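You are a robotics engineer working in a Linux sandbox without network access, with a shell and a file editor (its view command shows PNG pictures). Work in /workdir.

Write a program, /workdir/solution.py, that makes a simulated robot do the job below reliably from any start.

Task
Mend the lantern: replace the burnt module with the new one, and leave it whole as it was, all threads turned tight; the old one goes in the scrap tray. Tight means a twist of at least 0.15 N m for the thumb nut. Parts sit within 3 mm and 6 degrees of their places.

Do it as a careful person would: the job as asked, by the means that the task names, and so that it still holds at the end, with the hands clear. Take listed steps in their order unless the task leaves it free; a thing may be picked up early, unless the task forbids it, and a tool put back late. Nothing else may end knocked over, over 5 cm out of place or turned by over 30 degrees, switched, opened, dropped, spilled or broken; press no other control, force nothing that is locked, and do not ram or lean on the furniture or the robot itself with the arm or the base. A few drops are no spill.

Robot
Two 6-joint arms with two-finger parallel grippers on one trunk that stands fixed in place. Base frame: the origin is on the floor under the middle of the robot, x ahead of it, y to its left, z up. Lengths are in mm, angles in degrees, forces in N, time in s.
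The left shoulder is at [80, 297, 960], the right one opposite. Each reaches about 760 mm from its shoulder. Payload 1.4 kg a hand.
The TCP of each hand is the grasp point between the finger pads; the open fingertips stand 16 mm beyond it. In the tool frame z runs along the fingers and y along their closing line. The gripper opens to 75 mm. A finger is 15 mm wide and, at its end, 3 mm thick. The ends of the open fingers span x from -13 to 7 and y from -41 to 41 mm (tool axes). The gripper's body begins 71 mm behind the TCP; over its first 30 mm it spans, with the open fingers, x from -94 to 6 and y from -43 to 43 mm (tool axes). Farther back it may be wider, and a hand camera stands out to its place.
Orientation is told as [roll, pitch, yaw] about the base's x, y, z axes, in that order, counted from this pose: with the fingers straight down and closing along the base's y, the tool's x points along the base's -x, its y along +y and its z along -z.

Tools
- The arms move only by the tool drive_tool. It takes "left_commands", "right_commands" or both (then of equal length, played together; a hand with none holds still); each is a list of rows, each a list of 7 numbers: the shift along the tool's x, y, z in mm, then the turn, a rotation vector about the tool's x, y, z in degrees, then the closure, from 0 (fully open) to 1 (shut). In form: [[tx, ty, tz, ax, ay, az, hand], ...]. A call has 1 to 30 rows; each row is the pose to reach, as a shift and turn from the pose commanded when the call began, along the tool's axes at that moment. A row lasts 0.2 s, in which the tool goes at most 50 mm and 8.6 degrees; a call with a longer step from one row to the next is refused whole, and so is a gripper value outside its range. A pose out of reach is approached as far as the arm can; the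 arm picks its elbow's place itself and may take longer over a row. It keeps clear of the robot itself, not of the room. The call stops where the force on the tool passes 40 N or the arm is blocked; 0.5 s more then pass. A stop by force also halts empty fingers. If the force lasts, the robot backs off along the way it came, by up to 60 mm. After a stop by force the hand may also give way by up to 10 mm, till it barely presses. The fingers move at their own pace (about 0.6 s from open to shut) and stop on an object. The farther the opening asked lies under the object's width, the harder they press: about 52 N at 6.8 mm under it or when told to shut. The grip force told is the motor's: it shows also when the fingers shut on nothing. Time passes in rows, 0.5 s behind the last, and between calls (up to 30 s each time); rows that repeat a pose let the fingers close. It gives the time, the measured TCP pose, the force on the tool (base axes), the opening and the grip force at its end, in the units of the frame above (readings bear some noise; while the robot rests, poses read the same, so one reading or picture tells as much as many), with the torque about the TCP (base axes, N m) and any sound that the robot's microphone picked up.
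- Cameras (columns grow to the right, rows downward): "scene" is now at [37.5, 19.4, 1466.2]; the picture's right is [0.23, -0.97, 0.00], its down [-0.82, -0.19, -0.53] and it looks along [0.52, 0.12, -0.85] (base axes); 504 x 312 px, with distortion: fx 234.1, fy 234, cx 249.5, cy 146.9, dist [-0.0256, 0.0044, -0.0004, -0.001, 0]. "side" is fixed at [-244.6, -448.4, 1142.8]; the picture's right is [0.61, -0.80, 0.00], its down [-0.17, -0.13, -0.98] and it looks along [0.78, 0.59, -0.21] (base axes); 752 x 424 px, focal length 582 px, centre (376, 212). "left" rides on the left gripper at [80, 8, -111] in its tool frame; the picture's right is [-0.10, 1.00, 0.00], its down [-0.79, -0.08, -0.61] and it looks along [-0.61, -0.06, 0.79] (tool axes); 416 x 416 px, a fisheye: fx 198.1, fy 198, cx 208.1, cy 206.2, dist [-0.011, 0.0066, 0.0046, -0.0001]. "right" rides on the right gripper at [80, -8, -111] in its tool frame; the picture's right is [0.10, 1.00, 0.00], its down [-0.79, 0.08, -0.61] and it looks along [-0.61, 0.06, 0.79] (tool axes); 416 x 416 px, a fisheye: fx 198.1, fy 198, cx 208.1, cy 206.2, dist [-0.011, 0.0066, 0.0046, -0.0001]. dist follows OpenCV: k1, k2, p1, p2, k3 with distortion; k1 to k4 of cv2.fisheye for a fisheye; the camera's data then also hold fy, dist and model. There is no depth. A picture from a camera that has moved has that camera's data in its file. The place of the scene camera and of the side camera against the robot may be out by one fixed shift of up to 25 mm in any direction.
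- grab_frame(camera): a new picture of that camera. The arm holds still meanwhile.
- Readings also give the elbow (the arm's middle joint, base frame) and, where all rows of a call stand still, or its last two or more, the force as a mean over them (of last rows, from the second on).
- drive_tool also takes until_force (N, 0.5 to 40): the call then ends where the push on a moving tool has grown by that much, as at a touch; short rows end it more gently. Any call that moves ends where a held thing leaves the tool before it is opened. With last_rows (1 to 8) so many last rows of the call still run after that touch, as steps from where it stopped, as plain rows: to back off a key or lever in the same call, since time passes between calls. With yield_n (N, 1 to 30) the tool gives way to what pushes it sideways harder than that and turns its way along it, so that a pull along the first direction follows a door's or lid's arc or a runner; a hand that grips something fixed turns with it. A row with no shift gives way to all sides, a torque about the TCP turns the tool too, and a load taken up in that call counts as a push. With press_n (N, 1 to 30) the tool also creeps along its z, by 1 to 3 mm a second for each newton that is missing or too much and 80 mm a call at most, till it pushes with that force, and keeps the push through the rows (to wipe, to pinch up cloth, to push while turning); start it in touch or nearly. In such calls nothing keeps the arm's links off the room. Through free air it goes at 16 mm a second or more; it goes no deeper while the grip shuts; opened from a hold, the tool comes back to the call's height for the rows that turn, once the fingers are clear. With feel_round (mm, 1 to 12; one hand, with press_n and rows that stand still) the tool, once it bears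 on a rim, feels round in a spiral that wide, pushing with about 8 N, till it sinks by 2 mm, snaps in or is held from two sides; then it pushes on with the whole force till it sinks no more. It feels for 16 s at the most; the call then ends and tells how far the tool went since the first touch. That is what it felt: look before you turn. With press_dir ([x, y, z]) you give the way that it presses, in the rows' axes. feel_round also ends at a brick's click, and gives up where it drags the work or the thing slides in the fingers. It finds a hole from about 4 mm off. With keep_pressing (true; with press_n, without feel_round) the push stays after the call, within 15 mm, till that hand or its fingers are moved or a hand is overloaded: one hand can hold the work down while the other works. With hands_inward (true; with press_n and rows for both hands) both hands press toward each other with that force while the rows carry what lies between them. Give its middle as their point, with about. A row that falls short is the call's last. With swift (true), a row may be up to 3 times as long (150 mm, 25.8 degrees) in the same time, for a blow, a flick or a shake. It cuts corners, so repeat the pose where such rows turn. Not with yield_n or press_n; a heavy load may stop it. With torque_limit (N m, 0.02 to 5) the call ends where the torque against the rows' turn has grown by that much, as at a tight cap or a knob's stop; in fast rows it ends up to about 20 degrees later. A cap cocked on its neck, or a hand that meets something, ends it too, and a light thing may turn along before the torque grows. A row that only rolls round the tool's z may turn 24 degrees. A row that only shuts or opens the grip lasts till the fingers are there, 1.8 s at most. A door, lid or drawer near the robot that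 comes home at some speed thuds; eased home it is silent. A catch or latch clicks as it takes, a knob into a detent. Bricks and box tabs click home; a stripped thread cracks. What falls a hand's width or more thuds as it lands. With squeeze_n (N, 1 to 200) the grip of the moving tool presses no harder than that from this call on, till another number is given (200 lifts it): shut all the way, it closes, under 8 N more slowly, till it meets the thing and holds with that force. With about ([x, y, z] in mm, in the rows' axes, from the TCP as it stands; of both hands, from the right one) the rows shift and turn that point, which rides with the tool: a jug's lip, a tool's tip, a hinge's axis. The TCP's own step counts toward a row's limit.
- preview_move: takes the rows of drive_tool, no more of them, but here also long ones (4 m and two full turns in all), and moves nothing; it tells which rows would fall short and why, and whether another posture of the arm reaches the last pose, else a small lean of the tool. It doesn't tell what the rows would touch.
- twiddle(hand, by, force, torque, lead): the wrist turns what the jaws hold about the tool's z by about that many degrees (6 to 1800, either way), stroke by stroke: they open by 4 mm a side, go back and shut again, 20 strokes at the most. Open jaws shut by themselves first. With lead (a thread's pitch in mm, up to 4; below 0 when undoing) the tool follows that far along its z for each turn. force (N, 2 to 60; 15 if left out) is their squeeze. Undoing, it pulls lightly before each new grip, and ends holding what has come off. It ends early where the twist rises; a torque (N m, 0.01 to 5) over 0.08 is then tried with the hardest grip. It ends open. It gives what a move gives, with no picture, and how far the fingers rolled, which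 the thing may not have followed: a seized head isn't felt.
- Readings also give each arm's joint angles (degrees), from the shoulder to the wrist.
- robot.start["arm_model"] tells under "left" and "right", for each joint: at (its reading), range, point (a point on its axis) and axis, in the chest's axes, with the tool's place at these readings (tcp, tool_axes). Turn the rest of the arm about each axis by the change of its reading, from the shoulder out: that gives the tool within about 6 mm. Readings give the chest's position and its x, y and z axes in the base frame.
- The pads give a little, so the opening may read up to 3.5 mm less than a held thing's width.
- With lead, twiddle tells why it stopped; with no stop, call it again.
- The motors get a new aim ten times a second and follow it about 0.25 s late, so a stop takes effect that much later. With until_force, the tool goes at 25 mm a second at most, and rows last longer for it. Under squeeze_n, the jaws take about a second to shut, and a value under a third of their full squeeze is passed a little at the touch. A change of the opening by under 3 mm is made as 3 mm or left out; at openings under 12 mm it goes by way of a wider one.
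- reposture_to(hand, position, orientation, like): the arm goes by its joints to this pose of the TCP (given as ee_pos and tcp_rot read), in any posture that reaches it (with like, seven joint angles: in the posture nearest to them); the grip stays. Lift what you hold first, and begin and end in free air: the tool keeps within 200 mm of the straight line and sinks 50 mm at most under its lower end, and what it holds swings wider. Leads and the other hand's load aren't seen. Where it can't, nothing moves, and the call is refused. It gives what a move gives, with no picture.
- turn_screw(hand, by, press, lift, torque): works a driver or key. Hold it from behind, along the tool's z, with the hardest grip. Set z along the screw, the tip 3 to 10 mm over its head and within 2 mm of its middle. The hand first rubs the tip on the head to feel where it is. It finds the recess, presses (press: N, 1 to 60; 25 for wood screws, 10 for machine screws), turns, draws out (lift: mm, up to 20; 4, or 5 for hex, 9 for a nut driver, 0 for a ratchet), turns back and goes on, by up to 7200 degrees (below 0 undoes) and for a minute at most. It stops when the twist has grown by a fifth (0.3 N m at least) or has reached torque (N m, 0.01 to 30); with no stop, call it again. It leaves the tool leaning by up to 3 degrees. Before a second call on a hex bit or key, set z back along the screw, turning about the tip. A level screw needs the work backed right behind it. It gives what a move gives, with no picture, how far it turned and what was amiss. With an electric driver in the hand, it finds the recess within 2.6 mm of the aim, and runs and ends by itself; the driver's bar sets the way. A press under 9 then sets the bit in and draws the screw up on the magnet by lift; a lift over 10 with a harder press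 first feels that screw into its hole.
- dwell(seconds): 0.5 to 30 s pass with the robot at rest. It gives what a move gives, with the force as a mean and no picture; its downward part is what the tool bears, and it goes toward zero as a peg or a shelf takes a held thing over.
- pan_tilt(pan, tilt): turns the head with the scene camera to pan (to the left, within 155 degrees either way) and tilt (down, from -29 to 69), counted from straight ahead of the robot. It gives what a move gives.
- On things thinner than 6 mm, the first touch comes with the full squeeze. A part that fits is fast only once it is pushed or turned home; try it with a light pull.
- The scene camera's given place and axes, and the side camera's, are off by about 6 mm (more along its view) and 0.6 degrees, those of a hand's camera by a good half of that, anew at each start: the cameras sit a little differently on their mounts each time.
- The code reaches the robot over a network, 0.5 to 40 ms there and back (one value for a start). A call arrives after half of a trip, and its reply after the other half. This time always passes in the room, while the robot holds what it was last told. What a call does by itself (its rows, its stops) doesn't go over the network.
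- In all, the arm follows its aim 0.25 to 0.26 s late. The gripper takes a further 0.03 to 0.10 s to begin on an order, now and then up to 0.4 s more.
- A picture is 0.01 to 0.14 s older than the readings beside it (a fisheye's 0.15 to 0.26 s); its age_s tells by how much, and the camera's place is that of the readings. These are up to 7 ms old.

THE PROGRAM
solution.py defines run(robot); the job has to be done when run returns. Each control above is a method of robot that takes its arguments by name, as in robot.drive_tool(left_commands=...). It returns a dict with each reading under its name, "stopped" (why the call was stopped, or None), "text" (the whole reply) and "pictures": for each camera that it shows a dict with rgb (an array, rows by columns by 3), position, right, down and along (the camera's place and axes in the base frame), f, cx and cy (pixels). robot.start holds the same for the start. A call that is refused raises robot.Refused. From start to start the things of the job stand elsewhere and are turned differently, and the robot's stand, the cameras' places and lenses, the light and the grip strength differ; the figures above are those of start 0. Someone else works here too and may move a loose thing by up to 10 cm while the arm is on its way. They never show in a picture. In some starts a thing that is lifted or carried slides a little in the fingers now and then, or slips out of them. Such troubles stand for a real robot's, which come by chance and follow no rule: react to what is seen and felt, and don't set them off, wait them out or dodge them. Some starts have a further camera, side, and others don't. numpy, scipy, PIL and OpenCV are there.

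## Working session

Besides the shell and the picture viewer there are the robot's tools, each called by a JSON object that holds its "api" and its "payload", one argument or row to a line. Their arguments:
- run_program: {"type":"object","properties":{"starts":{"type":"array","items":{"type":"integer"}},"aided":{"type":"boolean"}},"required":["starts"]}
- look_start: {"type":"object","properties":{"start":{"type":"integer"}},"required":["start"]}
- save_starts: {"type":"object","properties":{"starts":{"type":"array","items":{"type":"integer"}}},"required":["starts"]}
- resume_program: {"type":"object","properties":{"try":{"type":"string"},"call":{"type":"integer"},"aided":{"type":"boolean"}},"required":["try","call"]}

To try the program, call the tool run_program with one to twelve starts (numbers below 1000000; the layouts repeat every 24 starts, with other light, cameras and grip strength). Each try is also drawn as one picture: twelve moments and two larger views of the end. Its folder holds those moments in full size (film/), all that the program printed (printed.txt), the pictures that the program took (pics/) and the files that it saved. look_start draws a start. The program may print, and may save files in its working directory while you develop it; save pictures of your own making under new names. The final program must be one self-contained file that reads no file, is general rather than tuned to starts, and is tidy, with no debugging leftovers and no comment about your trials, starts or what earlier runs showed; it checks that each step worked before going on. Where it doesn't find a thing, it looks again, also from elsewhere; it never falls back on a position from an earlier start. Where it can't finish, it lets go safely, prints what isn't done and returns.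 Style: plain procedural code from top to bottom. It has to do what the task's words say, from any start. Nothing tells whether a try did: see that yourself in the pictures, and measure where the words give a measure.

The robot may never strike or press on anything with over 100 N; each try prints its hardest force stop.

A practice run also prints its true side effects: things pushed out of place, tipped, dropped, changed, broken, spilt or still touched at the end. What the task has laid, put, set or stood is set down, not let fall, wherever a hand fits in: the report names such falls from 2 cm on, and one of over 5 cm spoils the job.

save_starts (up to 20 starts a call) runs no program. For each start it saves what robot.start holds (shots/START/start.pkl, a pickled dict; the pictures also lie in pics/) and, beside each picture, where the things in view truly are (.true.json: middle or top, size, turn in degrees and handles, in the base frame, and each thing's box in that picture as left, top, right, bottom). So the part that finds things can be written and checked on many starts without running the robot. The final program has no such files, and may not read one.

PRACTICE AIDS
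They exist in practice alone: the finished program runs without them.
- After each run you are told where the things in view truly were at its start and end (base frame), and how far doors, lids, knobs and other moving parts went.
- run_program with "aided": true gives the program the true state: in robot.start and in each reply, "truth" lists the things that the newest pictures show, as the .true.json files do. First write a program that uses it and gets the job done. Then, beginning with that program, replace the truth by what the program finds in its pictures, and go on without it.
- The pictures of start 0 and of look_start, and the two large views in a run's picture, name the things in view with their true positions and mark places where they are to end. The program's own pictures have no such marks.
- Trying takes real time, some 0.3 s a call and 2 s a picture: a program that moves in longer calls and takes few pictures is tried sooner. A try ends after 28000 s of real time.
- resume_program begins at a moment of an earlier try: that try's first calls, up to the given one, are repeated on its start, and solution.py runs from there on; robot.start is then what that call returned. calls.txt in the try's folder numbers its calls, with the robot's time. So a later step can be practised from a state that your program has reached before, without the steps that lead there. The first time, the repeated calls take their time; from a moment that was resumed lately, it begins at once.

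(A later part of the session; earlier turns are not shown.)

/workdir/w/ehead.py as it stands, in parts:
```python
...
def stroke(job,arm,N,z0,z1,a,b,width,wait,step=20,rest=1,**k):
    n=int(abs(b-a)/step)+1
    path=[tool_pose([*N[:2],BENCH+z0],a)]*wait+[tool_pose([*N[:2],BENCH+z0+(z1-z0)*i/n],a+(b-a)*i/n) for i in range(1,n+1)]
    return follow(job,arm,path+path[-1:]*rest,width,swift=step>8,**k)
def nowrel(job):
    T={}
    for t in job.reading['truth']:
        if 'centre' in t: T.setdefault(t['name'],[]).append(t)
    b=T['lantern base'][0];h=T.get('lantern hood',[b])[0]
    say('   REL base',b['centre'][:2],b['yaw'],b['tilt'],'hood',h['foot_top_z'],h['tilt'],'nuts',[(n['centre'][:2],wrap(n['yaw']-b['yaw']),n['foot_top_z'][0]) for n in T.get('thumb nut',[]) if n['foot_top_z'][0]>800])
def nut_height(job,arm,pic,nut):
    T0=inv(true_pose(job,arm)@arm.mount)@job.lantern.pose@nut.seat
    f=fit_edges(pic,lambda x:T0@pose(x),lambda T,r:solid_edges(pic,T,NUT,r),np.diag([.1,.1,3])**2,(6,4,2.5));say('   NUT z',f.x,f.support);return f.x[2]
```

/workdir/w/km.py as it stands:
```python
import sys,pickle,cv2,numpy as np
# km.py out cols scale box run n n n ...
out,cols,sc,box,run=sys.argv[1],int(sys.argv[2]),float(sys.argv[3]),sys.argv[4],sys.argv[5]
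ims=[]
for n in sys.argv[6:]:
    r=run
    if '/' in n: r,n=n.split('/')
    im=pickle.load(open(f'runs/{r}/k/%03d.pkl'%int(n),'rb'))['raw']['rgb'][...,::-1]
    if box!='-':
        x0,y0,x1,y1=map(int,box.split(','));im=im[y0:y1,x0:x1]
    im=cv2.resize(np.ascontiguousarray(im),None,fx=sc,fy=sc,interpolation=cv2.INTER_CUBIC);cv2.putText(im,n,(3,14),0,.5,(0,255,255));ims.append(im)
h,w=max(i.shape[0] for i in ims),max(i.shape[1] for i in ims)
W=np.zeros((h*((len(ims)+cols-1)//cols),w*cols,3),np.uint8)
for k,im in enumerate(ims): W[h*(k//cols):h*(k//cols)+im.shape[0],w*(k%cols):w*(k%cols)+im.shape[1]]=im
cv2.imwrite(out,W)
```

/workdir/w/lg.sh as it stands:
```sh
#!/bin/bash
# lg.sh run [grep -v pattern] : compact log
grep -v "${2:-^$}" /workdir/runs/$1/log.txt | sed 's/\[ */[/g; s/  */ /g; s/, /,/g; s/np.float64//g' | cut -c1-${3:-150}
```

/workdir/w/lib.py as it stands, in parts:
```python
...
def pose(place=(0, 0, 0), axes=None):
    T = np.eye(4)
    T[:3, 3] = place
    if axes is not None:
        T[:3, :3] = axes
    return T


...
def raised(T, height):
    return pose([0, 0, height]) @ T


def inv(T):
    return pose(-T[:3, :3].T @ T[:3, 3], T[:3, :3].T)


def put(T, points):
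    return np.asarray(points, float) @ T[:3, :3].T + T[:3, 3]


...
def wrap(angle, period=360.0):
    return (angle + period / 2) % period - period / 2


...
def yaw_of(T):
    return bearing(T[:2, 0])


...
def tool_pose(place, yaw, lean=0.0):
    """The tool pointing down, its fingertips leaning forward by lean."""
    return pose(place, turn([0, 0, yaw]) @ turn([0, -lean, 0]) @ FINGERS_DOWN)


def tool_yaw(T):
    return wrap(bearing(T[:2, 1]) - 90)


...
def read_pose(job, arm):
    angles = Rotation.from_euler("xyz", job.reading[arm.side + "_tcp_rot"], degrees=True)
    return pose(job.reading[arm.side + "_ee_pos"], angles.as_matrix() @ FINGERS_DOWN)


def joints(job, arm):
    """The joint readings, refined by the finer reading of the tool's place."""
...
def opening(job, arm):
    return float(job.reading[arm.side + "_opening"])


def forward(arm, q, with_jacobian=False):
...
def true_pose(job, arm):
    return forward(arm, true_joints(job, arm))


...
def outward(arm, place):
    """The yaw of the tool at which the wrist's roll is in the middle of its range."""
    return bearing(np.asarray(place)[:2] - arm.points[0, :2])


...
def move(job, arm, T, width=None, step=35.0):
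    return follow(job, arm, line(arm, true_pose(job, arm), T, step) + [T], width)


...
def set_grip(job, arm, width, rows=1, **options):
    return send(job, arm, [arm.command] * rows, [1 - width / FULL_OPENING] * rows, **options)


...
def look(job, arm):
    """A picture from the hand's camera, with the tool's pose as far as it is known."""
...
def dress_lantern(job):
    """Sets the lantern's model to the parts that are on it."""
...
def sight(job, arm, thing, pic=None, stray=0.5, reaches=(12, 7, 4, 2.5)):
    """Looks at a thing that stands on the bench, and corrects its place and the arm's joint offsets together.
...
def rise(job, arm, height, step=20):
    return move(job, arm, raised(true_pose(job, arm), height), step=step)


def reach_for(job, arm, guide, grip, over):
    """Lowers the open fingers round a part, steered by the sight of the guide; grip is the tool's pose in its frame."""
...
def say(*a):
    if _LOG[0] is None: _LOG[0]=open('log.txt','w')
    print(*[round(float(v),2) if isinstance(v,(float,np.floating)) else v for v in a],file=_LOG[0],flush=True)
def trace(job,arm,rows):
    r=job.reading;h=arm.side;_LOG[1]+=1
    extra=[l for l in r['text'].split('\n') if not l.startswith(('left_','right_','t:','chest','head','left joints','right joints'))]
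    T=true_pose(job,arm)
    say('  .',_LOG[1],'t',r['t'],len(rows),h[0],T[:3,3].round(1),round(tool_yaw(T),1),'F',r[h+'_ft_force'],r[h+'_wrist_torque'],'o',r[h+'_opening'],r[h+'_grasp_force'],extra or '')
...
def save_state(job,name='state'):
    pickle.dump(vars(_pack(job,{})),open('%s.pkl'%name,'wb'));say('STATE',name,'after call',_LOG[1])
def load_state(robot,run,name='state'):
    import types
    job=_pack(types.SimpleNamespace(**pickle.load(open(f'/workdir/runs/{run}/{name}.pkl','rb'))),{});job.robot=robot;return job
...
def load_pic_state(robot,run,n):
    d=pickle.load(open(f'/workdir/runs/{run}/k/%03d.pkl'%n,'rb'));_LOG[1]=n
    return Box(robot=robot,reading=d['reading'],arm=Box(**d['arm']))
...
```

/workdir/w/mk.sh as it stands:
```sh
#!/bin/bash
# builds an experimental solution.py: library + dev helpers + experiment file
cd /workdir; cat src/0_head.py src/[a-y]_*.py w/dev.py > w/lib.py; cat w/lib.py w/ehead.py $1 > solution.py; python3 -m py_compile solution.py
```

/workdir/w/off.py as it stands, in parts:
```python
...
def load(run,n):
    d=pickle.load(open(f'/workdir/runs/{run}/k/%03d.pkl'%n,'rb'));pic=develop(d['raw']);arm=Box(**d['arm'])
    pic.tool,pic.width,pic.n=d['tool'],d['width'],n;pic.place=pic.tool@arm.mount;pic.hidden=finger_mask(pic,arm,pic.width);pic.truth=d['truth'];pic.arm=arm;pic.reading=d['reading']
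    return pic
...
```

View /workdir/start0/pics/000_scene.png

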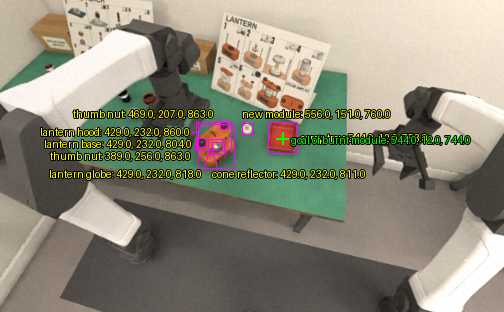

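```bash
cd /workdir; cat > w/e19.py <<'EOF'
def tw(job,arm,**k):
    job.reading=job.robot.twiddle(hand=arm.side,**k);trace(job,arm,[]);arm.command=forward(arm,joints(job,arm));arm.closure=1-opening(job,arm)/75;nowrel(job)
def run(robot):
    job=load_state(robot,'027_start0','both');s=load_pic_state(robot,'027_start0',428);arm=job.arm=s.arm;job.reading=robot.start;L=job.lantern
    arm.load=None;arm.watched=L
    for n in job.nuts: n.seat[2,3]=119;n.fitted=True;n.held=None
    dress_lantern(job)
    assert sight(job,arm,L,stray=3)
    for i,by in ((0,720),(1,720),(0,720),(1,720),(0,360),(1,360)):
        nut=job.nuts[i];N=put(L.pose,nut.seat[:3,3]);mid=outward(arm,N)
        rise(job,arm,25)
        grip=inv(L.pose)@tool_pose(N+[0,0,18],mid+40)
        move(job,arm,raised(L.pose@grip,25),44)
        assert reach_for(job,arm,L,grip,22)
        say('TWIDDLE',i)
        tw(job,arm,by=by,lead=1,torque=.2,force=15)
        set_grip(job,arm,44,2)
        pic=look(job,arm);assert sight(job,arm,L,pic,stray=4);nut.seat[2,3]+=nut_height(job,arm,pic,nut);dress_lantern(job)
EOF
w/mk.sh w/e19.py
```

```text
(no output)
```

{"api": "resume_program", "payload": {
  "try": "runs/027_start0",
  "call": 428,
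  "aided": true
}}

```text
start 0: the program ran to its end; ended at 863 s after 63 calls; force stops 0; side effects: ln hood is still touched; picture: runs/028_start0/film.png
truly, at the start (base frame, mm): lantern base middle [429.0, 232.0, 804.0], turned -31.0 degrees; new module middle [556.0, 151.0, 760.0], turned 125.0 degrees; cone reflector middle [429.0, 232.0, 811.0], turned -31.0 degrees; lantern globe middle [429.0, 232.0, 818.0], turned -31.0 degrees; lantern hood middle [429.0, 232.0, 860.0], turned -31.0 degrees; thumb nut middle [389.0, 256.0, 863.0], turned -31.0 degrees; thumb nut middle [469.0, 207.0, 863.0], turned -31.0 degrees; burnt module middle [429.0, 232.0, 812.0], turned -31.0 degrees; scrap tray top [544.0, 12.0, 744.0], turned -176.0 degrees; scrap tray middle [544.0, 12.0, 753.0], turned -176.0 degrees
truly, at the end (base frame, mm): lantern base middle [451.0, 233.0, 804.0], turned -19.0 degrees; new module middle [451.0, 234.0, 812.0], turned 162.0 degrees; cone reflector middle [450.0, 234.0, 811.0], turned 4.0 degrees; lantern globe middle [451.0, 234.0, 818.0], turned -15.0 degrees; lantern hood middle [451.0, 234.0, 860.0], turned -18.0 degrees; thumb nut middle [407.0, 248.0, 866.0], turned 14.0 degrees; thumb nut middle [496.0, 218.0, 866.0], turned -35.0 degrees; burnt module middle [352.0, 480.0, 760.0], turned 32.0 degrees; scrap tray top [544.0, 12.0, 744.0], turned -176.0 degrees; scrap tray middle [544.0, 12.0, 753.0], turned -176.0 degrees; leaflet middle [779.0, 130.0, 873.0], turned -105.0 degrees; torch bezel middle [615.0, 590.0, 750.0], turned -90.0 degrees; wide reflector middle [525.0, 610.0, 751.0], turned -90.0 degrees; round lens middle [435.0, 620.0, 745.0], turned -90.0 degrees
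```

```bash
cd /workdir; w/lg.sh 028_start0 '^$' 330 | grep -v SEE | grep -A4 -E "TWIDDLE|NUT" | grep -v '^--' | head -80
```

```text
TWIDDLE 0
 . 436 t 620.0 0 l [398.2 240.8 871.9] -137.0 F [2.5,0.8,1.1] [-0.03,0.11,0.01] o 21.9 14.4 ['fingers rolled: 143.0','strokes: 5','stopped: the arm has no room for the strokes']
 REL base [451.0,231.0] -16.0 0 hood [844.0,876.0] 0 nuts [([406.0,244.0],-52.0,859.0),([496.0,218.0],45.0,859.0)]
 . 437 t 621.1 2 l [395.3 241.9 872. ] -137.3 F [1.1,0.0,-0.1] [0.02,0.04,0.01] o 43.8 0.1 
 NUT z [0.01 0. 0.06] 39.04
 . 439 t 622.3 3 l [396.6 238.9 898.3] -137.5 F [-0.7,0.7,-1.4] [0.02,-0.04,0.01] o 43.8 0.1 
 . 440 t 627.6 24 l [490. 208.8 902.6] 27.3 F [-2.7,0.1,-0.3] [-0.05,-0.04,-0.06] o 43.8 0.1 
 . 441 t 629.6 7 l [490. 207.6 902.5] 26.6 F [-0.1,0.3,0.2] [0.03,0.01,0.03] o 43.8 0.1 
 . 443 t 631.6 7 l [491.1 209.2 900.3] 27.4 F [-0.1,0.3,1.2] [0.06,0.04,0.02] o 43.8 0.0 
TWIDDLE 1
 . 449 t 666.6 0 l [489.6 211.2 872.6] -136.7 F [3.6,-0.6,0.5] [0.07,0.13,0.01] o 21.8 14.1 ['fingers rolled: 143.0','strokes: 5','stopped: the arm has no room for the strokes']
 REL base [451.0,231.0] -15.0 0 hood [844.0,875.0] 0 nuts [([406.0,244.0],-52.0,859.0),([496.0,219.0],-97.0,859.0)]
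 . 450 t 667.7 2 l [489.7 211. 872.6] -136.7 F [2.9,-0.5,0.4] [-0.02,0.06,0.04] o 43.8 0.0 
 NUT z [0.07 -0.03 -0.05] 39.08
 . 452 t 668.9 3 l [489.6 210.3 895.2] -137.0 F [0.0,-0.5,-2.0] [-0.03,-0.03,-0.01] o 43.8 0.1 
 . 453 t 674.3 24 l [400.9 239.1 901.3] 29.1 F [-0.1,-0.2,-0.3] [-0.03,0.0,-0.05] o 43.8 0.0 
 . 454 t 676.2 7 l [405. 242.7 898.9] 30.1 F [-2.1,-1.1,0.3] [0.03,-0.03,-0.01] o 43.8 0.1 
 . 456 t 678.2 7 l [403.5 241.1 899.5] 30.9 F [1.0,0.7,1.9] [0.03,0.0,0.06] o 43.8 0.0 
TWIDDLE 0
 . 460 t 723.5 0 l [403.2 242.6 873. ] -135.9 F [2.4,-0.8,-0.2] [0.0,0.12,-0.07] o 22.1 14.4 ['fingers rolled: 143.0','strokes: 5','stopped: the arm has no room for the strokes']
 REL base [451.0,231.0] -16.0 0 hood [844.0,875.0] 0 nuts [([405.0,244.0],171.0,859.0),([496.0,218.0],-97.0,859.0)]
 . 461 t 724.7 2 l [403.1 242.6 873. ] -135.9 F [1.5,-0.4,-0.3] [0.02,0.01,0.0] o 44.2 0.0 
 NUT z [0.03 -0. -0.25] 39.13
 . 463 t 725.9 3 l [402.1 242.5 899.1] -135.9 F [1.0,0.3,-1.3] [-0.03,-0.05,0.01] o 44.2 0.1 
 . 464 t 731.0 23 l [491. 214.2 904.4] 28.1 F [-4.5,0.0,-0.2] [-0.06,-0.06,0.02] o 44.2 0.1 
 . 465 t 732.9 7 l [491.8 214.1 901.2] 29.3 F [0.9,-0.9,1.2] [0.07,0.0,0.01] o 44.2 0.0 
 . 467 t 734.9 7 l [491.8 213.1 879.2] 28.9 F [-0.1,-0.4,1.6] [0.06,0.03,0.03] o 44.2 0.0 
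TWIDDLE 1
 . 471 t 767.0 0 l [492.9 213.4 872.8] -136.2 F [2.1,-0.6,1.7] [-0.03,0.04,0.02] o 22.2 14.1 ['fingers rolled: 143.0','strokes: 5','stopped: the arm has no room for the strokes']
 REL base [451.0,231.0] -16.0 0 hood [844.0,876.0] 1 nuts [([406.0,244.0],171.0,859.0),([496.0,218.0],125.0,859.0)]
 . 472 t 768.1 2 l [492.8 213.6 873. ] -136.3 F [3.8,-0.5,0.0] [-0.02,-0.02,0.01] o 44.2 0.0 
 NUT z [0.06 -0.02 -0.21] 40.01
 . 474 t 769.3 3 l [492.2 212.9 896.2] -136.5 F [-0.3,0.5,-1.5] [0.02,-0.03,0.05] o 44.2 0.2 
 . 475 t 774.7 24 l [402.2 243.1 900.3] 29.5 F [3.1,-0.4,0.6] [0.0,0.03,0.01] o 44.2 0.0 
 . 476 t 776.6 7 l [405.4 241.6 896.8] 29.9 F [0.4,-0.4,0.8] [0.02,0.03,0.03] o 44.2 0.0 
 . 478 t 778.6 7 l [405. 240.9 876.4] 30.2 F [-0.4,-0.5,0.9] [0.06,0.03,0.03] o 44.2 0.1 
TWIDDLE 0
 . 480 t 811.8 0 l [404.3 246.2 873.5] -135.3 F [2.7,-0.7,0.7] [0.05,0.03,0.01] o 22.7 14.5 ['fingers rolled: 143.0','strokes: 5','stopped: the arm has no room for the strokes']
 REL base [451.0,233.0] -18.0 0 hood [844.0,875.0] 0 nuts [([406.0,247.0],32.0,858.0),([496.0,218.0],125.0,859.0)]
 . 481 t 813.0 2 l [401.2 248.8 874. ] -135.3 F [1.0,0.3,0.9] [0.02,-0.04,-0.01] o 43.7 0.1 
 NUT z [-0.01 0.02 -0.12] 36.59
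 . 483 t 814.1 3 l [400.6 249.4 899.6] -135.4 F [0.4,0.3,-1.5] [0.0,-0.02,0.0] o 43.8 0.1 
 . 484 t 819.3 23 l [492. 214.5 903.5] 28.3 F [-2.4,0.1,-0.5] [-0.03,-0.03,-0.03] o 43.8 0.0 
 . 485 t 821.2 7 l [493.7 212.7 900.2] 28.9 F [2.0,-1.0,1.0] [0.06,0.07,0.01] o 43.8 0.1 
 . 487 t 823.2 7 l [492.3 213.1 877.7] 28.8 F [-0.4,0.2,0.7] [0.05,0.02,0.02] o 43.8 0.0 
TWIDDLE 1
 . 489 t 862.2 0 l [493.2 215.1 872.6] -136.1 F [3.7,-0.1,1.8] [-0.01,-0.05,-0.02] o 23.0 13.0 ['fingers rolled: 143.0','strokes: 5','stopped: the arm has no room for the strokes']
 REL base [451.0,233.0] -19.0 0 hood [844.0,876.0] 1 nuts [([407.0,248.0],33.0,858.0),([496.0,218.0],-16.0,858.0)]
 . 490 t 863.3 2 l [493.4 215.3 872.6] -136.3 F [2.0,-1.0,1.1] [0.03,0.02,0.05] o 44.2 0.2 
 NUT z [0.12 -0.07 -0.23] 33.61
```

```bash
cd /workdir; cat > w/e20.py <<'EOF'
def run(robot):
    job=load_state(robot,'027_start0','both');s=load_pic_state(robot,'028_start0',491);arm=job.arm=s.arm;job.reading=robot.start;L=job.lantern
    arm.load=None;arm.watched=L
    for n in job.nuts: n.seat[2,3]=118;n.fitted=True;n.held=None
    dress_lantern(job)
    assert sight(job,arm,L,stray=4)
    for i,full,fine in ((1,2,0),(0,2,3),(1,0,3)):
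        nut=job.nuts[i];N=put(L.pose,nut.seat[:3,3]);mid=outward(arm,N);a,b=mid+106,mid-106
        rise(job,arm,25)
        grip=inv(L.pose)@tool_pose(N+[0,0,18],a)
        move(job,arm,raised(L.pose@grip,25),44)
        assert reach_for(job,arm,L,grip,22)
        for k in range(full+fine):
            N=put(L.pose,nut.seat[:3,3]);z=nut.seat[2,3]+18
            if k<full:
                stroke(job,arm,N,z,z-.6,a,b,18,3);nowrel(job)
            else:
                if k==full: save_state(job,'fine%d'%i)
                for j in range(8):
                    stroke(job,arm,N,z,z,a-26.5*j,a-26.5*j-26.5,18,0 if j else 3,step=14,rest=2);nowrel(job)
                    if abs([t for t in job.reading['truth'] if t['name']=='lantern base'][0]['yaw']+19)>14: break
                else: j=9
            set_grip(job,arm,44,2);stroke(job,arm,N,z,z,tool_yaw(true_pose(job,arm)),a,44,0)
            pic=look(job,arm);assert sight(job,arm,L,pic,stray=8 if k>=full else 2);nut.seat[2,3]+=nut_height(job,arm,pic,nut);dress_lantern(job);say('nut',nut.seat[2,3])
            if k>=full and j<9: break
EOF
w/mk.sh w/e20.py; tail -n 2 runs/028_start0/calls.txt
```

```text
490 863.3 s drive_tool
491 863.3 s grab_frame
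```

{"api": "resume_program", "payload": {
  "try": "runs/028_start0",
  "call": 491,
  "aided": true
}}

```text
start 0: the program ran to its end; ended at 969 s after 73 calls; force stops 0; side effects: ln hood is still touched; picture: runs/029_start0/film.png
truly, at the start (base frame, mm): lantern base middle [429.0, 232.0, 804.0], turned -31.0 degrees; new module middle [556.0, 151.0, 760.0], turned 125.0 degrees; cone reflector middle [429.0, 232.0, 811.0], turned -31.0 degrees; lantern globe middle [429.0, 232.0, 818.0], turned -31.0 degrees; lantern hood middle [429.0, 232.0, 860.0], turned -31.0 degrees; thumb nut middle [389.0, 256.0, 863.0], turned -31.0 degrees; thumb nut middle [469.0, 207.0, 863.0], turned -31.0 degrees; burnt module middle [429.0, 232.0, 812.0], turned -31.0 degrees; scrap tray top [544.0, 12.0, 744.0], turned -176.0 degrees; scrap tray middle [544.0, 12.0, 753.0], turned -176.0 degrees
truly, at the end (base frame, mm): lantern base middle [449.0, 219.0, 804.0], turned -38.0 degrees; new module middle [449.0, 219.0, 812.0], turned 142.0 degrees; cone reflector middle [448.0, 219.0, 811.0], turned -16.0 degrees; lantern globe middle [449.0, 219.0, 818.0], turned -35.0 degrees; lantern hood middle [449.0, 219.0, 860.0], turned -38.0 degrees; thumb nut middle [412.0, 248.0, 863.0], turned 96.0 degrees; thumb nut middle [486.0, 190.0, 864.0], turned -138.0 degrees; burnt module middle [352.0, 480.0, 760.0], turned 32.0 degrees; scrap tray top [544.0, 12.0, 744.0], turned -176.0 degrees; scrap tray middle [544.0, 12.0, 753.0], turned -176.0 degrees; leaflet middle [779.0, 130.0, 873.0], turned -105.0 degrees; torch bezel middle [615.0, 590.0, 750.0], turned -90.0 degrees; wide reflector middle [525.0, 610.0, 751.0], turned -90.0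 degrees
```

```bash
cd /workdir; w/lg.sh 029_start0 'SEE' 330 | awk '/^ \. /{l=$0} /REL/{split(l,a,"F "); print substr(a[1],1,8), a[2], $0} /^nut|STATE/{print}' | sed 's/REL base//; s/\.0\([],)]\)/\1/g' | cut -c1-200
```

```text
 . 500 t [5.1,-0.9,0.3] [0.03,0.26,0] o 22.9 31.0    [452,233] -19.0 0 hood [844,875] 0 nuts [([407,248],32,858),([496,217],133,858)]
nut 118.17
 . 504 t [4.7,-1.1,-0.2] [-0.03,0.06,0.06] o 21.8 30.1    [451,232] -22.0 0 hood [843,877] 1 nuts [([408,249],32,858),([495,214],-73,857)]
nut 118.02
 . 514 t [3.4,0.7,-0.3] [0.04,0.33,0.06] o 23.0 31.3    [451,231] -23.0 0 hood [844,876] 1 nuts [([408,249],-179,858),([495,213],-73,857)]
nut 118.05
 . 518 t [4.9,-0.6,0.4] [-0.07,0.34,0.02] o 21.4 25.9    [451,232] -23.0 0 hood [844,876] 0 nuts [([408,250],-25,857),([494,214],-73,857)]
nut 117.87
STATE fine0 after call 521
 . 522 t [-3.9,0.7,0] [-0.03,-0.03,0.07] o 22.6 30.5    [451,232] -23.0 0 hood [844,875] 0 nuts [([408,250],-52,857),([495,214],-73,857)]
 . 523 t [-1.8,0.1,0.1] [0.07,0.04,0.05] o 22.4 30.0    [451,232] -23.0 0 hood [844,875] 0 nuts [([408,250],-79,857),([495,214],-73,857)]
 . 524 t [-2.7,0,0.6] [0.03,-0.08,0.05] o 22.4 30.5    [451,232] -23.0 0 hood [844,875] 0 nuts [([408,250],-106,857),([495,214],-73,857)]
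 . 525 t [-3.1,1.1,0] [-0.03,-0.09,0.06] o 22.4 29.9    [451,232] -23.0 0 hood [844,875] 0 nuts [([408,250],-133,857),([495,214],-73,857)]
 . 526 t [2.4,0,0.3] [-0.05,-0.09,0.08] o 22.2 29.9    [451,232] -23.0 0 hood [844,875] 0 nuts [([408,250],-160,857),([495,214],-73,857)]
 . 527 t [3.3,-0.7,0.3] [-0.01,0.07,0.06] o 22.2 29.8    [451,232] -23.0 0 hood [844,875] 0 nuts [([408,250],173,857),([495,214],-73,857)]
 . 528 t [4,0.3,-0.5] [0.01,0.14,0.04] o 22.2 29.0    [451,232] -23.0 0 hood [844,875] 0 nuts [([408,250],146,857),([495,214],-73,857)]
 . 529 t [4.7,-0.1,0.7] [-0.03,0.08,0.05] o 22.2 29.1    [451,232] -23.0 0 hood [844,875] 0 nuts [([408,250],119,857),([495,214],-73,857)]
nut 117.52
 . 533 t [-4,0.5,0.1] [-0.02,-0.06,0.02] o 22.9 30.8    [451,232] -23.0 0 hood [844,875] 0 nuts [([408,250],92,857),([495,214],-73,857)]
 . 534 t [-2.5,0.6,-0.3] [0.06,0.02,0.03] o 22.9 31.1    [451,232] -23.0 0 hood [844,875] 0 nuts [([408,250],65,856),([495,214],-73,857)]
 . 535 t [-2.5,0.1,0.2] [0.09,0.03,0.07] o 22.9 31.5    [451,232] -23.0 0 hood [844,875] 0 nuts [([408,250],39,856),([495,214],-73,857)]
 . 536 t [-4,1.4,0.3] [-0.14,-0.1,0.02] o 22.9 30.8    [451,232] -23.0 0 hood [844,875] 0 nuts [([408,250],12,856),([495,214],-73,857)]
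 . 537 t [1.9,0.5,0.9] [0.01,-0.1,0.03] o 22.9 30.7    [451,232] -23.0 0 hood [844,875] 0 nuts [([408,250],-14,856),([495,214],-73,857)]
 . 538 t [4.6,-0.8,0.4] [-0.04,0.14,0.07] o 22.9 30.9    [451,232] -23.0 0 hood [844,875] 0 nuts [([408,250],-41,856),([495,214],-73,857)]
 . 539 t [4.1,-0.3,0.8] [0.01,0.18,0.04] o 22.9 30.2    [451,232] -23.0 0 hood [844,875] 0 nuts [([408,250],-68,856),([495,214],-73,857)]
 . 540 t [4.1,-1.4,-0.5] [0.05,0.35,0.03] o 22.9 31.0    [451,232] -23.0 0 hood [844,875] 0 nuts [([408,250],-94,856),([495,214],-73,857)]
nut 117.01
 . 544 t [-1.8,0.6,-0.8] [-0.03,0.2,0.07] o 22.6 30.7    [451,232] -23.0 0 hood [844,876] 0 nuts [([408,251],-120,856),([495,214],-73,857)]
 . 545 t [-2.1,0.4,-0.5] [0.02,0.05,0.05] o 22.6 30.5    [451,232] -23.0 0 hood [844,876] 0 nuts [([408,251],-146,856),([495,214],-73,857)]
 . 546 t [-2.7,1.1,-0.3] [-0.03,-0.06,0.04] o 22.6 29.8    [451,232] -23.0 0 hood [844,877] 1 nuts [([408,251],-172,856),([495,214],-73,857)]
 . 547 t [-3.4,-0.1,1.3] [0.05,0.01,0.03] o 21.9 27.6    [451,232] -23.0 0 hood [843,877] 1 nuts [([408,251],167,856),([495,214],-73,857)]
 . 548 t [4.9,-0.5,0.4] [-0.04,0.01,0.16] o 21.4 25.1    [451,232] -23.0 0 hood [843,877] 1 nuts [([408,251],145,856),([495,214],-73,857)]
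 . 549 t [4.5,-1,0.4] [0.01,0.15,0.09] o 21.4 23.8    [449,219] -38.0 0 hood [843,877] 1 nuts [([412,248],134,856),([486,190],-73,857)]
nut 116.16
STATE fine1 after call 560
 . 561 t [-5.2,1.4,0.3] [-0.14,-0.18,0.08] o 21.6 25.3    [449,219] -38.0 0 hood [843,876] 1 nuts [([412,248],134,856),([486,190],-100,857)]
nut 117.75
```

```bash
cd /workdir; w/lg.sh 026_start0 'SEE' 330 | awk '/^ \. /{l=$0} /REL/{split(l,a,"F "); print substr(a[1],1,8), a[2], $0} /^nut|STATE/{print}' | sed 's/REL base//; s/\.0\([],)]\)/\1/g' | cut -c1-200; python3 - <<'EOF'
import pickle
d=pickle.load(open('/workdir/runs/029_start0/k/551.pkl','rb')) if __import__('os').path.exists('/workdir/runs/029_start0/k/551.pkl') else None
import glob
f=sorted(glob.glob('/workdir/runs/029_start0/k/*.pkl'));print([x[-7:-4] for x in f])
d=pickle.load(open(f[-1],'rb'))
for t in d['truth']:
    if 'nut' in t['name'] or 'hood' in t['name'] or 'base' in t['name']: print(t)
print(d['reading']['text'])
EOF
```

```text
STATE nuton after call 365
STATE snug after call 394
['492', '497', '499', '503', '507', '511', '513', '517', '521', '532', '543', '552', '556', '558', '560', '564']
{'name': 'lantern base', 'centre': [449.0, 219.0, 804.0], 'size': [124.0, 72.0, 128.0], 'yaw': -38.0, 'tilt': 0, 'foot_top_z': [740.0, 868.0]}
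{'name': 'lantern hood', 'centre': [449.0, 219.0, 860.0], 'size': [122.0, 58.0, 31.0], 'yaw': -38.0, 'tilt': 1, 'foot_top_z': [843.0, 876.0]}
{'name': 'thumb nut', 'centre': [412.0, 248.0, 863.0], 'size': [24.0, 24.0, 15.0], 'yaw': 96.0, 'tilt': 0, 'foot_top_z': [856.0, 871.0]}
{'name': 'thumb nut', 'centre': [486.0, 190.0, 864.0], 'size': [24.0, 24.0, 15.0], 'yaw': -138.0, 'tilt': 0, 'foot_top_z': [857.0, 872.0]}
t: 968.7
left_ee_pos: [486.6, 190.7, 874.3]
left_tcp_rot: [0.1, 1.0, 93.2]
left_ft_force: [6.9, -0.8, 0.1]
left_wrist_torque: [0.02, 0.09, -0.04]
left_opening: 43.5
left_grasp_force: 0.1
left_joint angles: [8.4, 38.0, 0.0, 78.2, 63.8, 89.0, 101.6]
left_elbow: [241.1, 273.0, 1168.1]
right_ee_pos: [398.5, -300.6, 884.0]
right_tcp_rot: [-0.6, -0.3, 0.5]
right_ft_force: [0.6, -0.5, 0.1]
right_wrist_torque: [-0.04, 0.03, -0.01]
right_opening: 75.0
right_grasp_force: 0.0
right_joint angles: [0.2, 26.8, 0.0, 93.3, 59.6, 90.6, -0.3]
right_elbow: [199.0, -299.1, 1196.0]
left joints allow a turn about the tool's z of: [230.0, -10.0]
chest position: [-0.0, -0.0, 959.9]
chest axes: [[1.0, 0.0, 0.0], [0.0, 1.0, 0.0], [0.0, 0.0, 1.0]]
head pan, tilt: [13.1, 57.7]
```

```bash
cd /workdir; w/lg.sh 026_start0 'SEE' 330 | sed -n '/STATE nuton/,$p' | sed 's/\.0\([],)]\)/\1/g' | cut -c1-170 | head -90 | awk '{ if ($1==".") {split($0,a,"F "); printf "%s %s ", $2, a[2]} else print }' | cut -c1-260 | head -50; python3 w/km.py w/a.png 3 2 90,60,320,290 029_start0 521 552 564
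```

```text
STATE nuton after call 365
366 [4.3,0.2,2.5] [-0.19,0.18,0.08] o 21.6 30.7   NOW n base 430,231,804 -30 t0 f740; mb nut 352,351,747 97 t0 f740; mb nut 471,207,869 -6 t0 f861;
367 [4.5,-0.9,0.7] [0.02,0.06,-0.06] o 43.5 0.0  369 [3.6,-1.3,0.9] [0.03,0.14,0.06] o 22.6 29.9   NOW n base 430,230,804 -31 t0 f740; mb nut 352,351,747 97 t0 f740; mb nut 471,206,868 140 t0 f861;
370 [4.4,-0.8,-0.3] [0.01,0.04,-0.04] o 44.5 0.0  371 [3.5,-0.4,1.2] [-0.1,0.07,0.02] o 22.9 30.1   NOW n base 430,230,804 -31 t0 f740; mb nut 352,351,747 97 t0 f740; mb nut 471,205,868 -72 t0 f860;
372 [3.4,-1,-0.6] [-0.05,0.05,-0.06] o 43.8 0.1  373 [3.5,-0.7,0.8] [-0.08,0.01,0.02] o 21.4 26.7   NOW n base 430,228,804 -32 t0 f740; mb nut 352,351,747 97 t0 f740; mb nut 470,203,867 82 t0 f860;
374 [3.9,-1.1,-0.3] [-0.06,0.02,-0.03] o 44.5 0.1  376 [0.6,1.4,1.2] [-0.14,-0.15,0.05] o 21.6 27.8   NOW n base 430,228,804 -33 t0 f740; mb nut 352,351,747 97 t0 f740; mb nut 470,202,866 -136 t0 f859;
377 [1.2,0.2,-0.5] [0,0.04,0] o 43.5 0.1  378 [0.6,-0.1,-0.3] [-0.15,-0.06,0.09] o 22.9 31.6   NOW n base 430,227,804 -33 t0 f740; mb nut 352,351,747 97 t0 f740; mb nut 469,202,866 12 t0 f858;
379 [6.4,-0.1,0.4] [-0.02,0.06,-0.04] o 43.8 0.0  380 [3.2,-1.1,-0.5] [-0.05,0.07,0.04] o 22.6 30.0   NOW n base 431,227,804 -34 t0 f740; mb nut 352,351,747 97 t0 f740; mb nut 470,201,865 162 t0 f858;
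381 [4.6,-0.5,1] [0.02,0.04,-0.01] o 44.5 0.1  383 [4.3,0.1,1.9] [-0.16,0.01,0.08] o 21.3 24.8   NOW n base 431,225,804 -35 t0 f740; mb nut 352,351,747 97 t0 f740; mb nut 470,198,865 -51 t0 f857;
384 [3.6,-0.4,0.5] [0.01,0.03,-0.02] o 44.3 0.1  385 [2.6,-0.1,0.7] [0.01,-0.02,0.04] o 22.6 30.0   NOW n base 431,225,804 -36 t0 f740; mb nut 352,351,747 97 t0 f740; mb nut 469,197,864 95 t0 f857;
386 [6.3,0,0] [-0.04,0.03,-0.06] o 43.5 0.1  387 [5.6,-2.7,-0.1] [0.05,0.21,0.08] o 22.9 30.8   NOW n base 431,225,804 -36 t0 f740; mb nut 352,351,747 97 t0 f740; mb nut 469,197,864 -117 t0 f856;
388 [5.1,-1,-0.9] [-0.03,0.04,0] o 43.8 0.1  390 [6.6,-1.5,1.6] [0.02,0.5,0.07] o 21.4 28.6   NOW n base 432,221,805 -41 t1 f740; mb nut 352,351,747 97 t0 f740; mb nut 467,190,863 36 t1 f856;
391 [4.3,0.2,-0.1] [0.01,0.05,-0.01] o 44.5 0.0  392 [2,-2.2,0.5] [-0.04,0.01,0.06] o 21.6 24.7   NOW n base 432,220,804 -42 t0 f740; mb nut 352,351,747 97 t0 f740; mb nut 467,189,862 180 t0 f855;
393 [2.4,-0.3,0.1] [-0.04,0,-0.03] o 43.5 0.0  394 [-0.4,-0.8,0] [-0.01,0.01,0.03] o 17.8 1.4 ['stopped in row 6 (left hand): the held thing left the tool; the commanded pose  NOW n base 432,218,804 -44 t0 f740; mb nut 352,351,747 97 t0 f740; mb nut 466,185,86
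STATE snug after call 394
```

View /workdir/w/a.png

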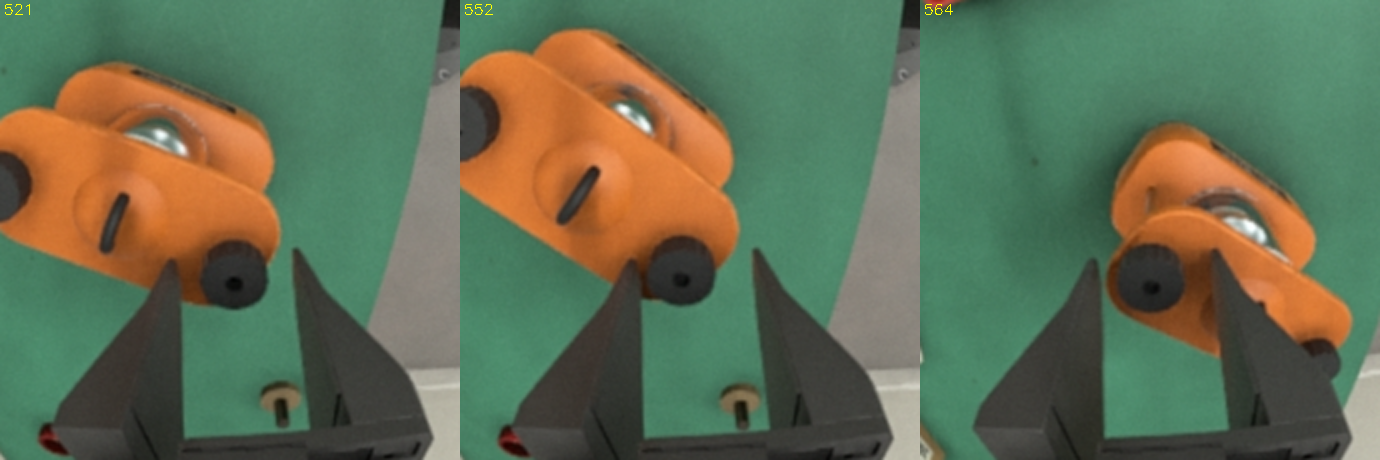

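```bash
cd /workdir; cat > w/e21.py <<'EOF'
def run(robot):
    job=load_state(robot,'029_start0','fine1');s=load_pic_state(robot,'029_start0',564);arm=job.arm=s.arm;job.reading=robot.start;L=job.lantern
    arm.load=None;arm.watched=L
    assert sight(job,arm,L,stray=4)
    for i,lim in ((1,.35),(0,.35),(1,3)):
        nut=job.nuts[i];N=put(L.pose,nut.seat[:3,3]);mid=outward(arm,N);a,b=mid+106,mid-106
        rise(job,arm,25)
        grip=inv(L.pose)@tool_pose([*N[:2],740+116+21],a)
        move(job,arm,raised(L.pose@grip,25),44)
        assert reach_for(job,arm,L,grip,22)
        for k in range(3):
            N=put(L.pose,nut.seat[:3,3]);z=137
            set_grip(job,arm,10,3);stroke(job,arm,N,z,z-12,a,a,10,1,rest=3);nowrel(job)
            for j in range(14):
                stroke(job,arm,N,z-12,z-12,a-15*j,a-15*j-15,10,0,step=8,rest=2);nowrel(job)
                say('lag',wrap(tool_yaw(read_pose(job,arm))-tool_yaw(arm.command)))
                if job.reading['left_wrist_torque'][2]>lim or 'crack' in job.reading['text']: break
                if abs([t for t in job.reading['truth'] if t['name']=='lantern base'][0]['yaw']-yaw_of(L.pose))>14: break
            else: j=99
            y=tool_yaw(true_pose(job,arm))
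            stroke(job,arm,N,z,z,y,y,10,1,rest=1)
            set_grip(job,arm,44,2);stroke(job,arm,N,z,z,y,a,44,0)
            pic=look(job,arm);assert sight(job,arm,L,pic,stray=8);say('nut',i,nut.seat[2,3]+nut_height(job,arm,pic,nut))
            if j<99: break
EOF
w/mk.sh w/e21.py; tail -n 1 runs/029_start0/calls.txt
cat > w/tq.sh <<'EOF'
#!/bin/bash
/workdir/w/lg.sh $1 'SEE' 330 | awk '/^ \. /{l=$0} /REL/{split(l,a,"F "); printf "\n%s %s %s", substr(a[1],3,4), a[2], $0} /^lag/{printf " %s",$0} /^nut|STATE/{printf "\n%s",$0}' | sed 's/REL base//; s/\.0\([],)]\)/\1/g; s/  */ /g' | cut -c1-220
EOF
chmod +x w/tq.sh
```

```text
564 968.7 s grab_frame
```

{"api": "resume_program", "payload": {
  "try": "runs/029_start0",
  "call": 564,
  "aided": true
}}

```text
start 0: the program crashed; ended at 1044 s after 61 calls; force stops 0; side effects: none; picture: runs/030_start0/film.png
truly, at the start (base frame, mm): lantern base middle [429.0, 232.0, 804.0], turned -31.0 degrees; new module middle [556.0, 151.0, 760.0], turned 125.0 degrees; cone reflector middle [429.0, 232.0, 811.0], turned -31.0 degrees; lantern globe middle [429.0, 232.0, 818.0], turned -31.0 degrees; lantern hood middle [429.0, 232.0, 860.0], turned -31.0 degrees; thumb nut middle [389.0, 256.0, 863.0], turned -31.0 degrees; thumb nut middle [469.0, 207.0, 863.0], turned -31.0 degrees; burnt module middle [429.0, 232.0, 812.0], turned -31.0 degrees; scrap tray top [544.0, 12.0, 744.0], turned -176.0 degrees; scrap tray middle [544.0, 12.0, 753.0], turned -176.0 degrees
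truly, at the end (base frame, mm): lantern base middle [434.0, 208.0, 804.0], turned -88.0 degrees; new module middle [434.0, 208.0, 812.0], turned 93.0 degrees; cone reflector middle [434.0, 209.0, 811.0], turned -65.0 degrees; lantern globe middle [433.0, 208.0, 818.0], turned -85.0 degrees; lantern hood middle [434.0, 208.0, 860.0], turned -88.0 degrees; thumb nut middle [432.0, 255.0, 863.0], turned 46.0 degrees; thumb nut middle [436.0, 161.0, 863.0], turned 147.0 degrees; burnt module middle [352.0, 480.0, 760.0], turned 32.0 degrees; scrap tray top [544.0, 12.0, 744.0], turned -176.0 degrees; scrap tray middle [544.0, 12.0, 753.0], turned -176.0 degrees; leaflet middle [779.0, 130.0, 873.0], turned -105.0 degrees; wide reflector middle [525.0, 610.0, 751.0], turned -90.0 degrees; round lens middle [435.0, 620.0, 745.0], turned -90.0 degrees; torch bezel middle [615.0, 590.0, 750.0], turned -90.0 degrees
Traceback (most recent call last):
  File "solution.py", line 912, in run
    pic=look(job,arm);assert sight(job,arm,L,pic,stray=8);say('nut',i,nut.seat[2,3]+nut_height(job,arm,pic,nut))
                             ~~~~~^^^^^^^^^^^^^^^^^^^^^^^
AssertionError
```

```bash
cd /workdir; w/tq.sh 030_start0
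```

```text
 573 [3.1,0.3,8.7] [0.15,0.38,0.04] o 22.7 52.1 [449,219] -38.0 0 hood [843,876] 1 nuts [([412,248],134,856),([486,189],-100,857)]
 574 [-2.9,1.7,4.4] [0.11,0.26,0.1] o 22.7 51.5 [449,218] -39.0 0 hood [843,876] 1 nuts [([412,248],135,856),([486,189],-114,857)] lag 0.36
 575 [0.8,0.3,4] [0.18,0.38,0.07] o 22.7 51.7 [449,218] -39.0 0 hood [843,876] 1 nuts [([412,248],135,856),([486,189],-129,857)] lag 0.46
 576 [-4.2,2,2.3] [-0.02,-0.09,0.1] o 22.7 51.7 [449,218] -39.0 0 hood [843,876] 1 nuts [([412,248],135,856),([486,189],-144,857)] lag 0.46
 577 [-5.2,2.6,3] [-0.12,-0.13,0.08] o 22.7 51.8 [449,218] -39.0 0 hood [844,876] 1 nuts [([412,248],135,856),([486,189],-160,857)] lag 0.45
 578 [-4.8,1.3,3.1] [-0.04,0.04,0.04] o 22.7 52.3 [449,218] -39.0 0 hood [844,876] 1 nuts [([412,248],135,856),([486,189],-175,857)] lag 0.14
 579 [0,0.1,4.5] [-0.17,0.06,0.07] o 22.7 51.8 [449,218] -39.0 0 hood [844,876] 1 nuts [([412,248],135,856),([486,189],170,857)] lag 0.23
 580 [1.6,0.5,5.7] [-0.1,0.1,0.07] o 22.7 51.9 [449,218] -39.0 0 hood [844,876] 1 nuts [([412,248],135,856),([486,189],155,857)] lag 0.61
 581 [1.3,0.2,3.6] [-0.04,0.12,0.07] o 22.7 52.1 [450,218] -39.0 0 hood [844,876] 1 nuts [([413,248],135,856),([486,189],140,857)] lag 0.41
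 582 [5.1,-0.9,3.8] [-0.1,0.33,0.11] o 22.7 52.3 [449,218] -39.0 0 hood [844,876] 1 nuts [([413,248],135,856),([486,188],125,857)] lag 0.51
 583 [5.2,-0.6,5.5] [-0.13,0.38,0.06] o 22.7 52.3 [450,218] -39.0 0 hood [844,876] 1 nuts [([413,248],134,856),([486,188],110,857)] lag 0.22
 584 [4.6,0.1,5.4] [-0.11,0.33,0.11] o 22.7 51.8 [450,218] -40.0 0 hood [844,876] 0 nuts [([413,248],135,856),([486,188],96,857)] lag 0.43
 585 [2.9,-1.4,3.4] [-0.01,0.45,0.07] o 22.7 52.0 [450,218] -40.0 0 hood [844,876] 0 nuts [([414,248],134,856),([485,187],81,856)] lag 0.05
 586 [2.8,-0.8,3.4] [-0.02,0.12,0.12] o 22.7 51.7 [450,217] -41.0 0 hood [844,876] 0 nuts [([414,248],135,856),([485,187],67,856)] lag 0.67
 587 [4,-2.1,4.4] [0.21,0.4,0.1] o 22.7 52.1 [450,217] -41.0 0 hood [844,876] 0 nuts [([414,248],135,856),([485,187],51,856)] lag -0.37
nut 1 117.79
 593 [5.4,1.1,7.3] [-0.04,0.37,-0.1] o 22.6 51.7 [450,217] -41.0 0 hood [844,876] 0 nuts [([414,248],135,856),([485,186],52,856)]
 594 [-3.4,0.7,3.5] [-0.07,0.01,0.1] o 22.4 51.8 [450,216] -42.0 0 hood [844,876] 0 nuts [([415,247],134,856),([484,184],39,856)] lag 0.96
 595 [-1.9,0.9,2.7] [0.05,0.38,0.08] o 22.4 52.7 [450,216] -42.0 0 hood [844,876] 0 nuts [([415,247],134,856),([484,184],24,856)] lag 0.77
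 596 [-2.9,-0.2,2.2] [0.14,0.36,0.06] o 22.4 52.2 [449,216] -43.0 0 hood [844,876] 0 nuts [([415,247],135,856),([484,184],12,856)] lag 0.67
 597 [-3.5,1.2,2.1] [0.12,0.26,0.05] o 22.2 52.2 [449,215] -43.0 0 hood [844,876] 0 nuts [([415,247],135,856),([484,183],-3,856)] lag 0.36
 598 [-5.3,0.5,1.7] [0.05,0.11,0.04] o 22.1 52.1 [449,215] -43.0 0 hood [844,876] 0 nuts [([415,247],135,856),([484,183],-18,856)] lag 0.34
 599 [-4.9,1,2] [-0.07,-0.12,0.01] o 21.6 51.8 [449,215] -43.0 0 hood [844,876] 0 nuts [([415,247],135,856),([484,183],-27,856)] lag 0.13
 600 [1.3,-0.4,3.2] [0.02,-0.04,0.07] o 21.4 52.2 [449,215] -43.0 0 hood [844,876] 0 nuts [([415,247],135,856),([484,183],-40,856)] lag 0.32
 601 [3.3,-1,2.8] [-0.05,-0.13,0.1] o 21.3 52.3 [449,215] -43.0 0 hood [844,875] 0 nuts [([415,247],135,856),([484,183],-55,856)] lag 0.71
 602 [5.2,-2.1,3.8] [-0.01,0.13,0.12] o 21.3 51.9 [449,215] -43.0 0 hood [844,875] 0 nuts [([415,247],134,856),([483,183],-69,856)] lag 0.61
 603 [5,-1.8,3.9] [-0.06,0.2,0.12] o 21.1 51.7 [449,215] -43.0 0 hood [844,875] 0 nuts [([415,247],134,856),([483,182],-84,856)] lag 0.41
 604 [4.5,-1.5,4.2] [-0.12,0.03,0.08] o 21.1 51.9 [449,215] -44.0 0 hood [844,875] 0 nuts [([415,247],135,856),([483,182],-97,856)] lag 0.61
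 605 [2.7,-1.4,2.8] [-0.15,-0.05,0.16] o 21.1 51.8 [449,214] -45.0 0 hood [844,875] 0 nuts [([416,247],135,856),([482,180],-111,856)] lag 0.63
 606 [4.3,-2.6,3.5] [0.01,0.37,0.19] o 21.1 51.9 [448,213] -46.0 0 hood [844,875] 0 nuts [([416,246],135,856),([481,179],-125,856)] lag 0.66
 607 [3,-4.5,3.3] [0.32,0.45,0.33] o 21.1 51.7 [455,222] -60.0 0 hood [844,875] 0 nuts [([432,262],135,856),([479,181],-125,856)] lag 0.84
nut 1 117.87
 619 [1.9,0.8,8.2] [0.08,0.11,0.01] o 21.4 51.8 [456,222] -60.0 0 hood [844,875] 0 nuts [([432,263],135,856),([479,181],-125,856)]
 620 [-1.9,-0.5,2.4] [-0.05,0.33,0.11] o 21.4 52.3 [449,214] -72.0 0 hood [844,875] 0 nuts [([434,259],134,856),([464,169],-125,856)] lag 0.44
 621 [-3.9,-1.9,3] [0.22,0.03,0.13] o 21.4 51.8 [435,206] -87.0 0 hood [844,876] 0 nuts [([432,254],133,856),([437,160],-125,856)] lag 0.07
```

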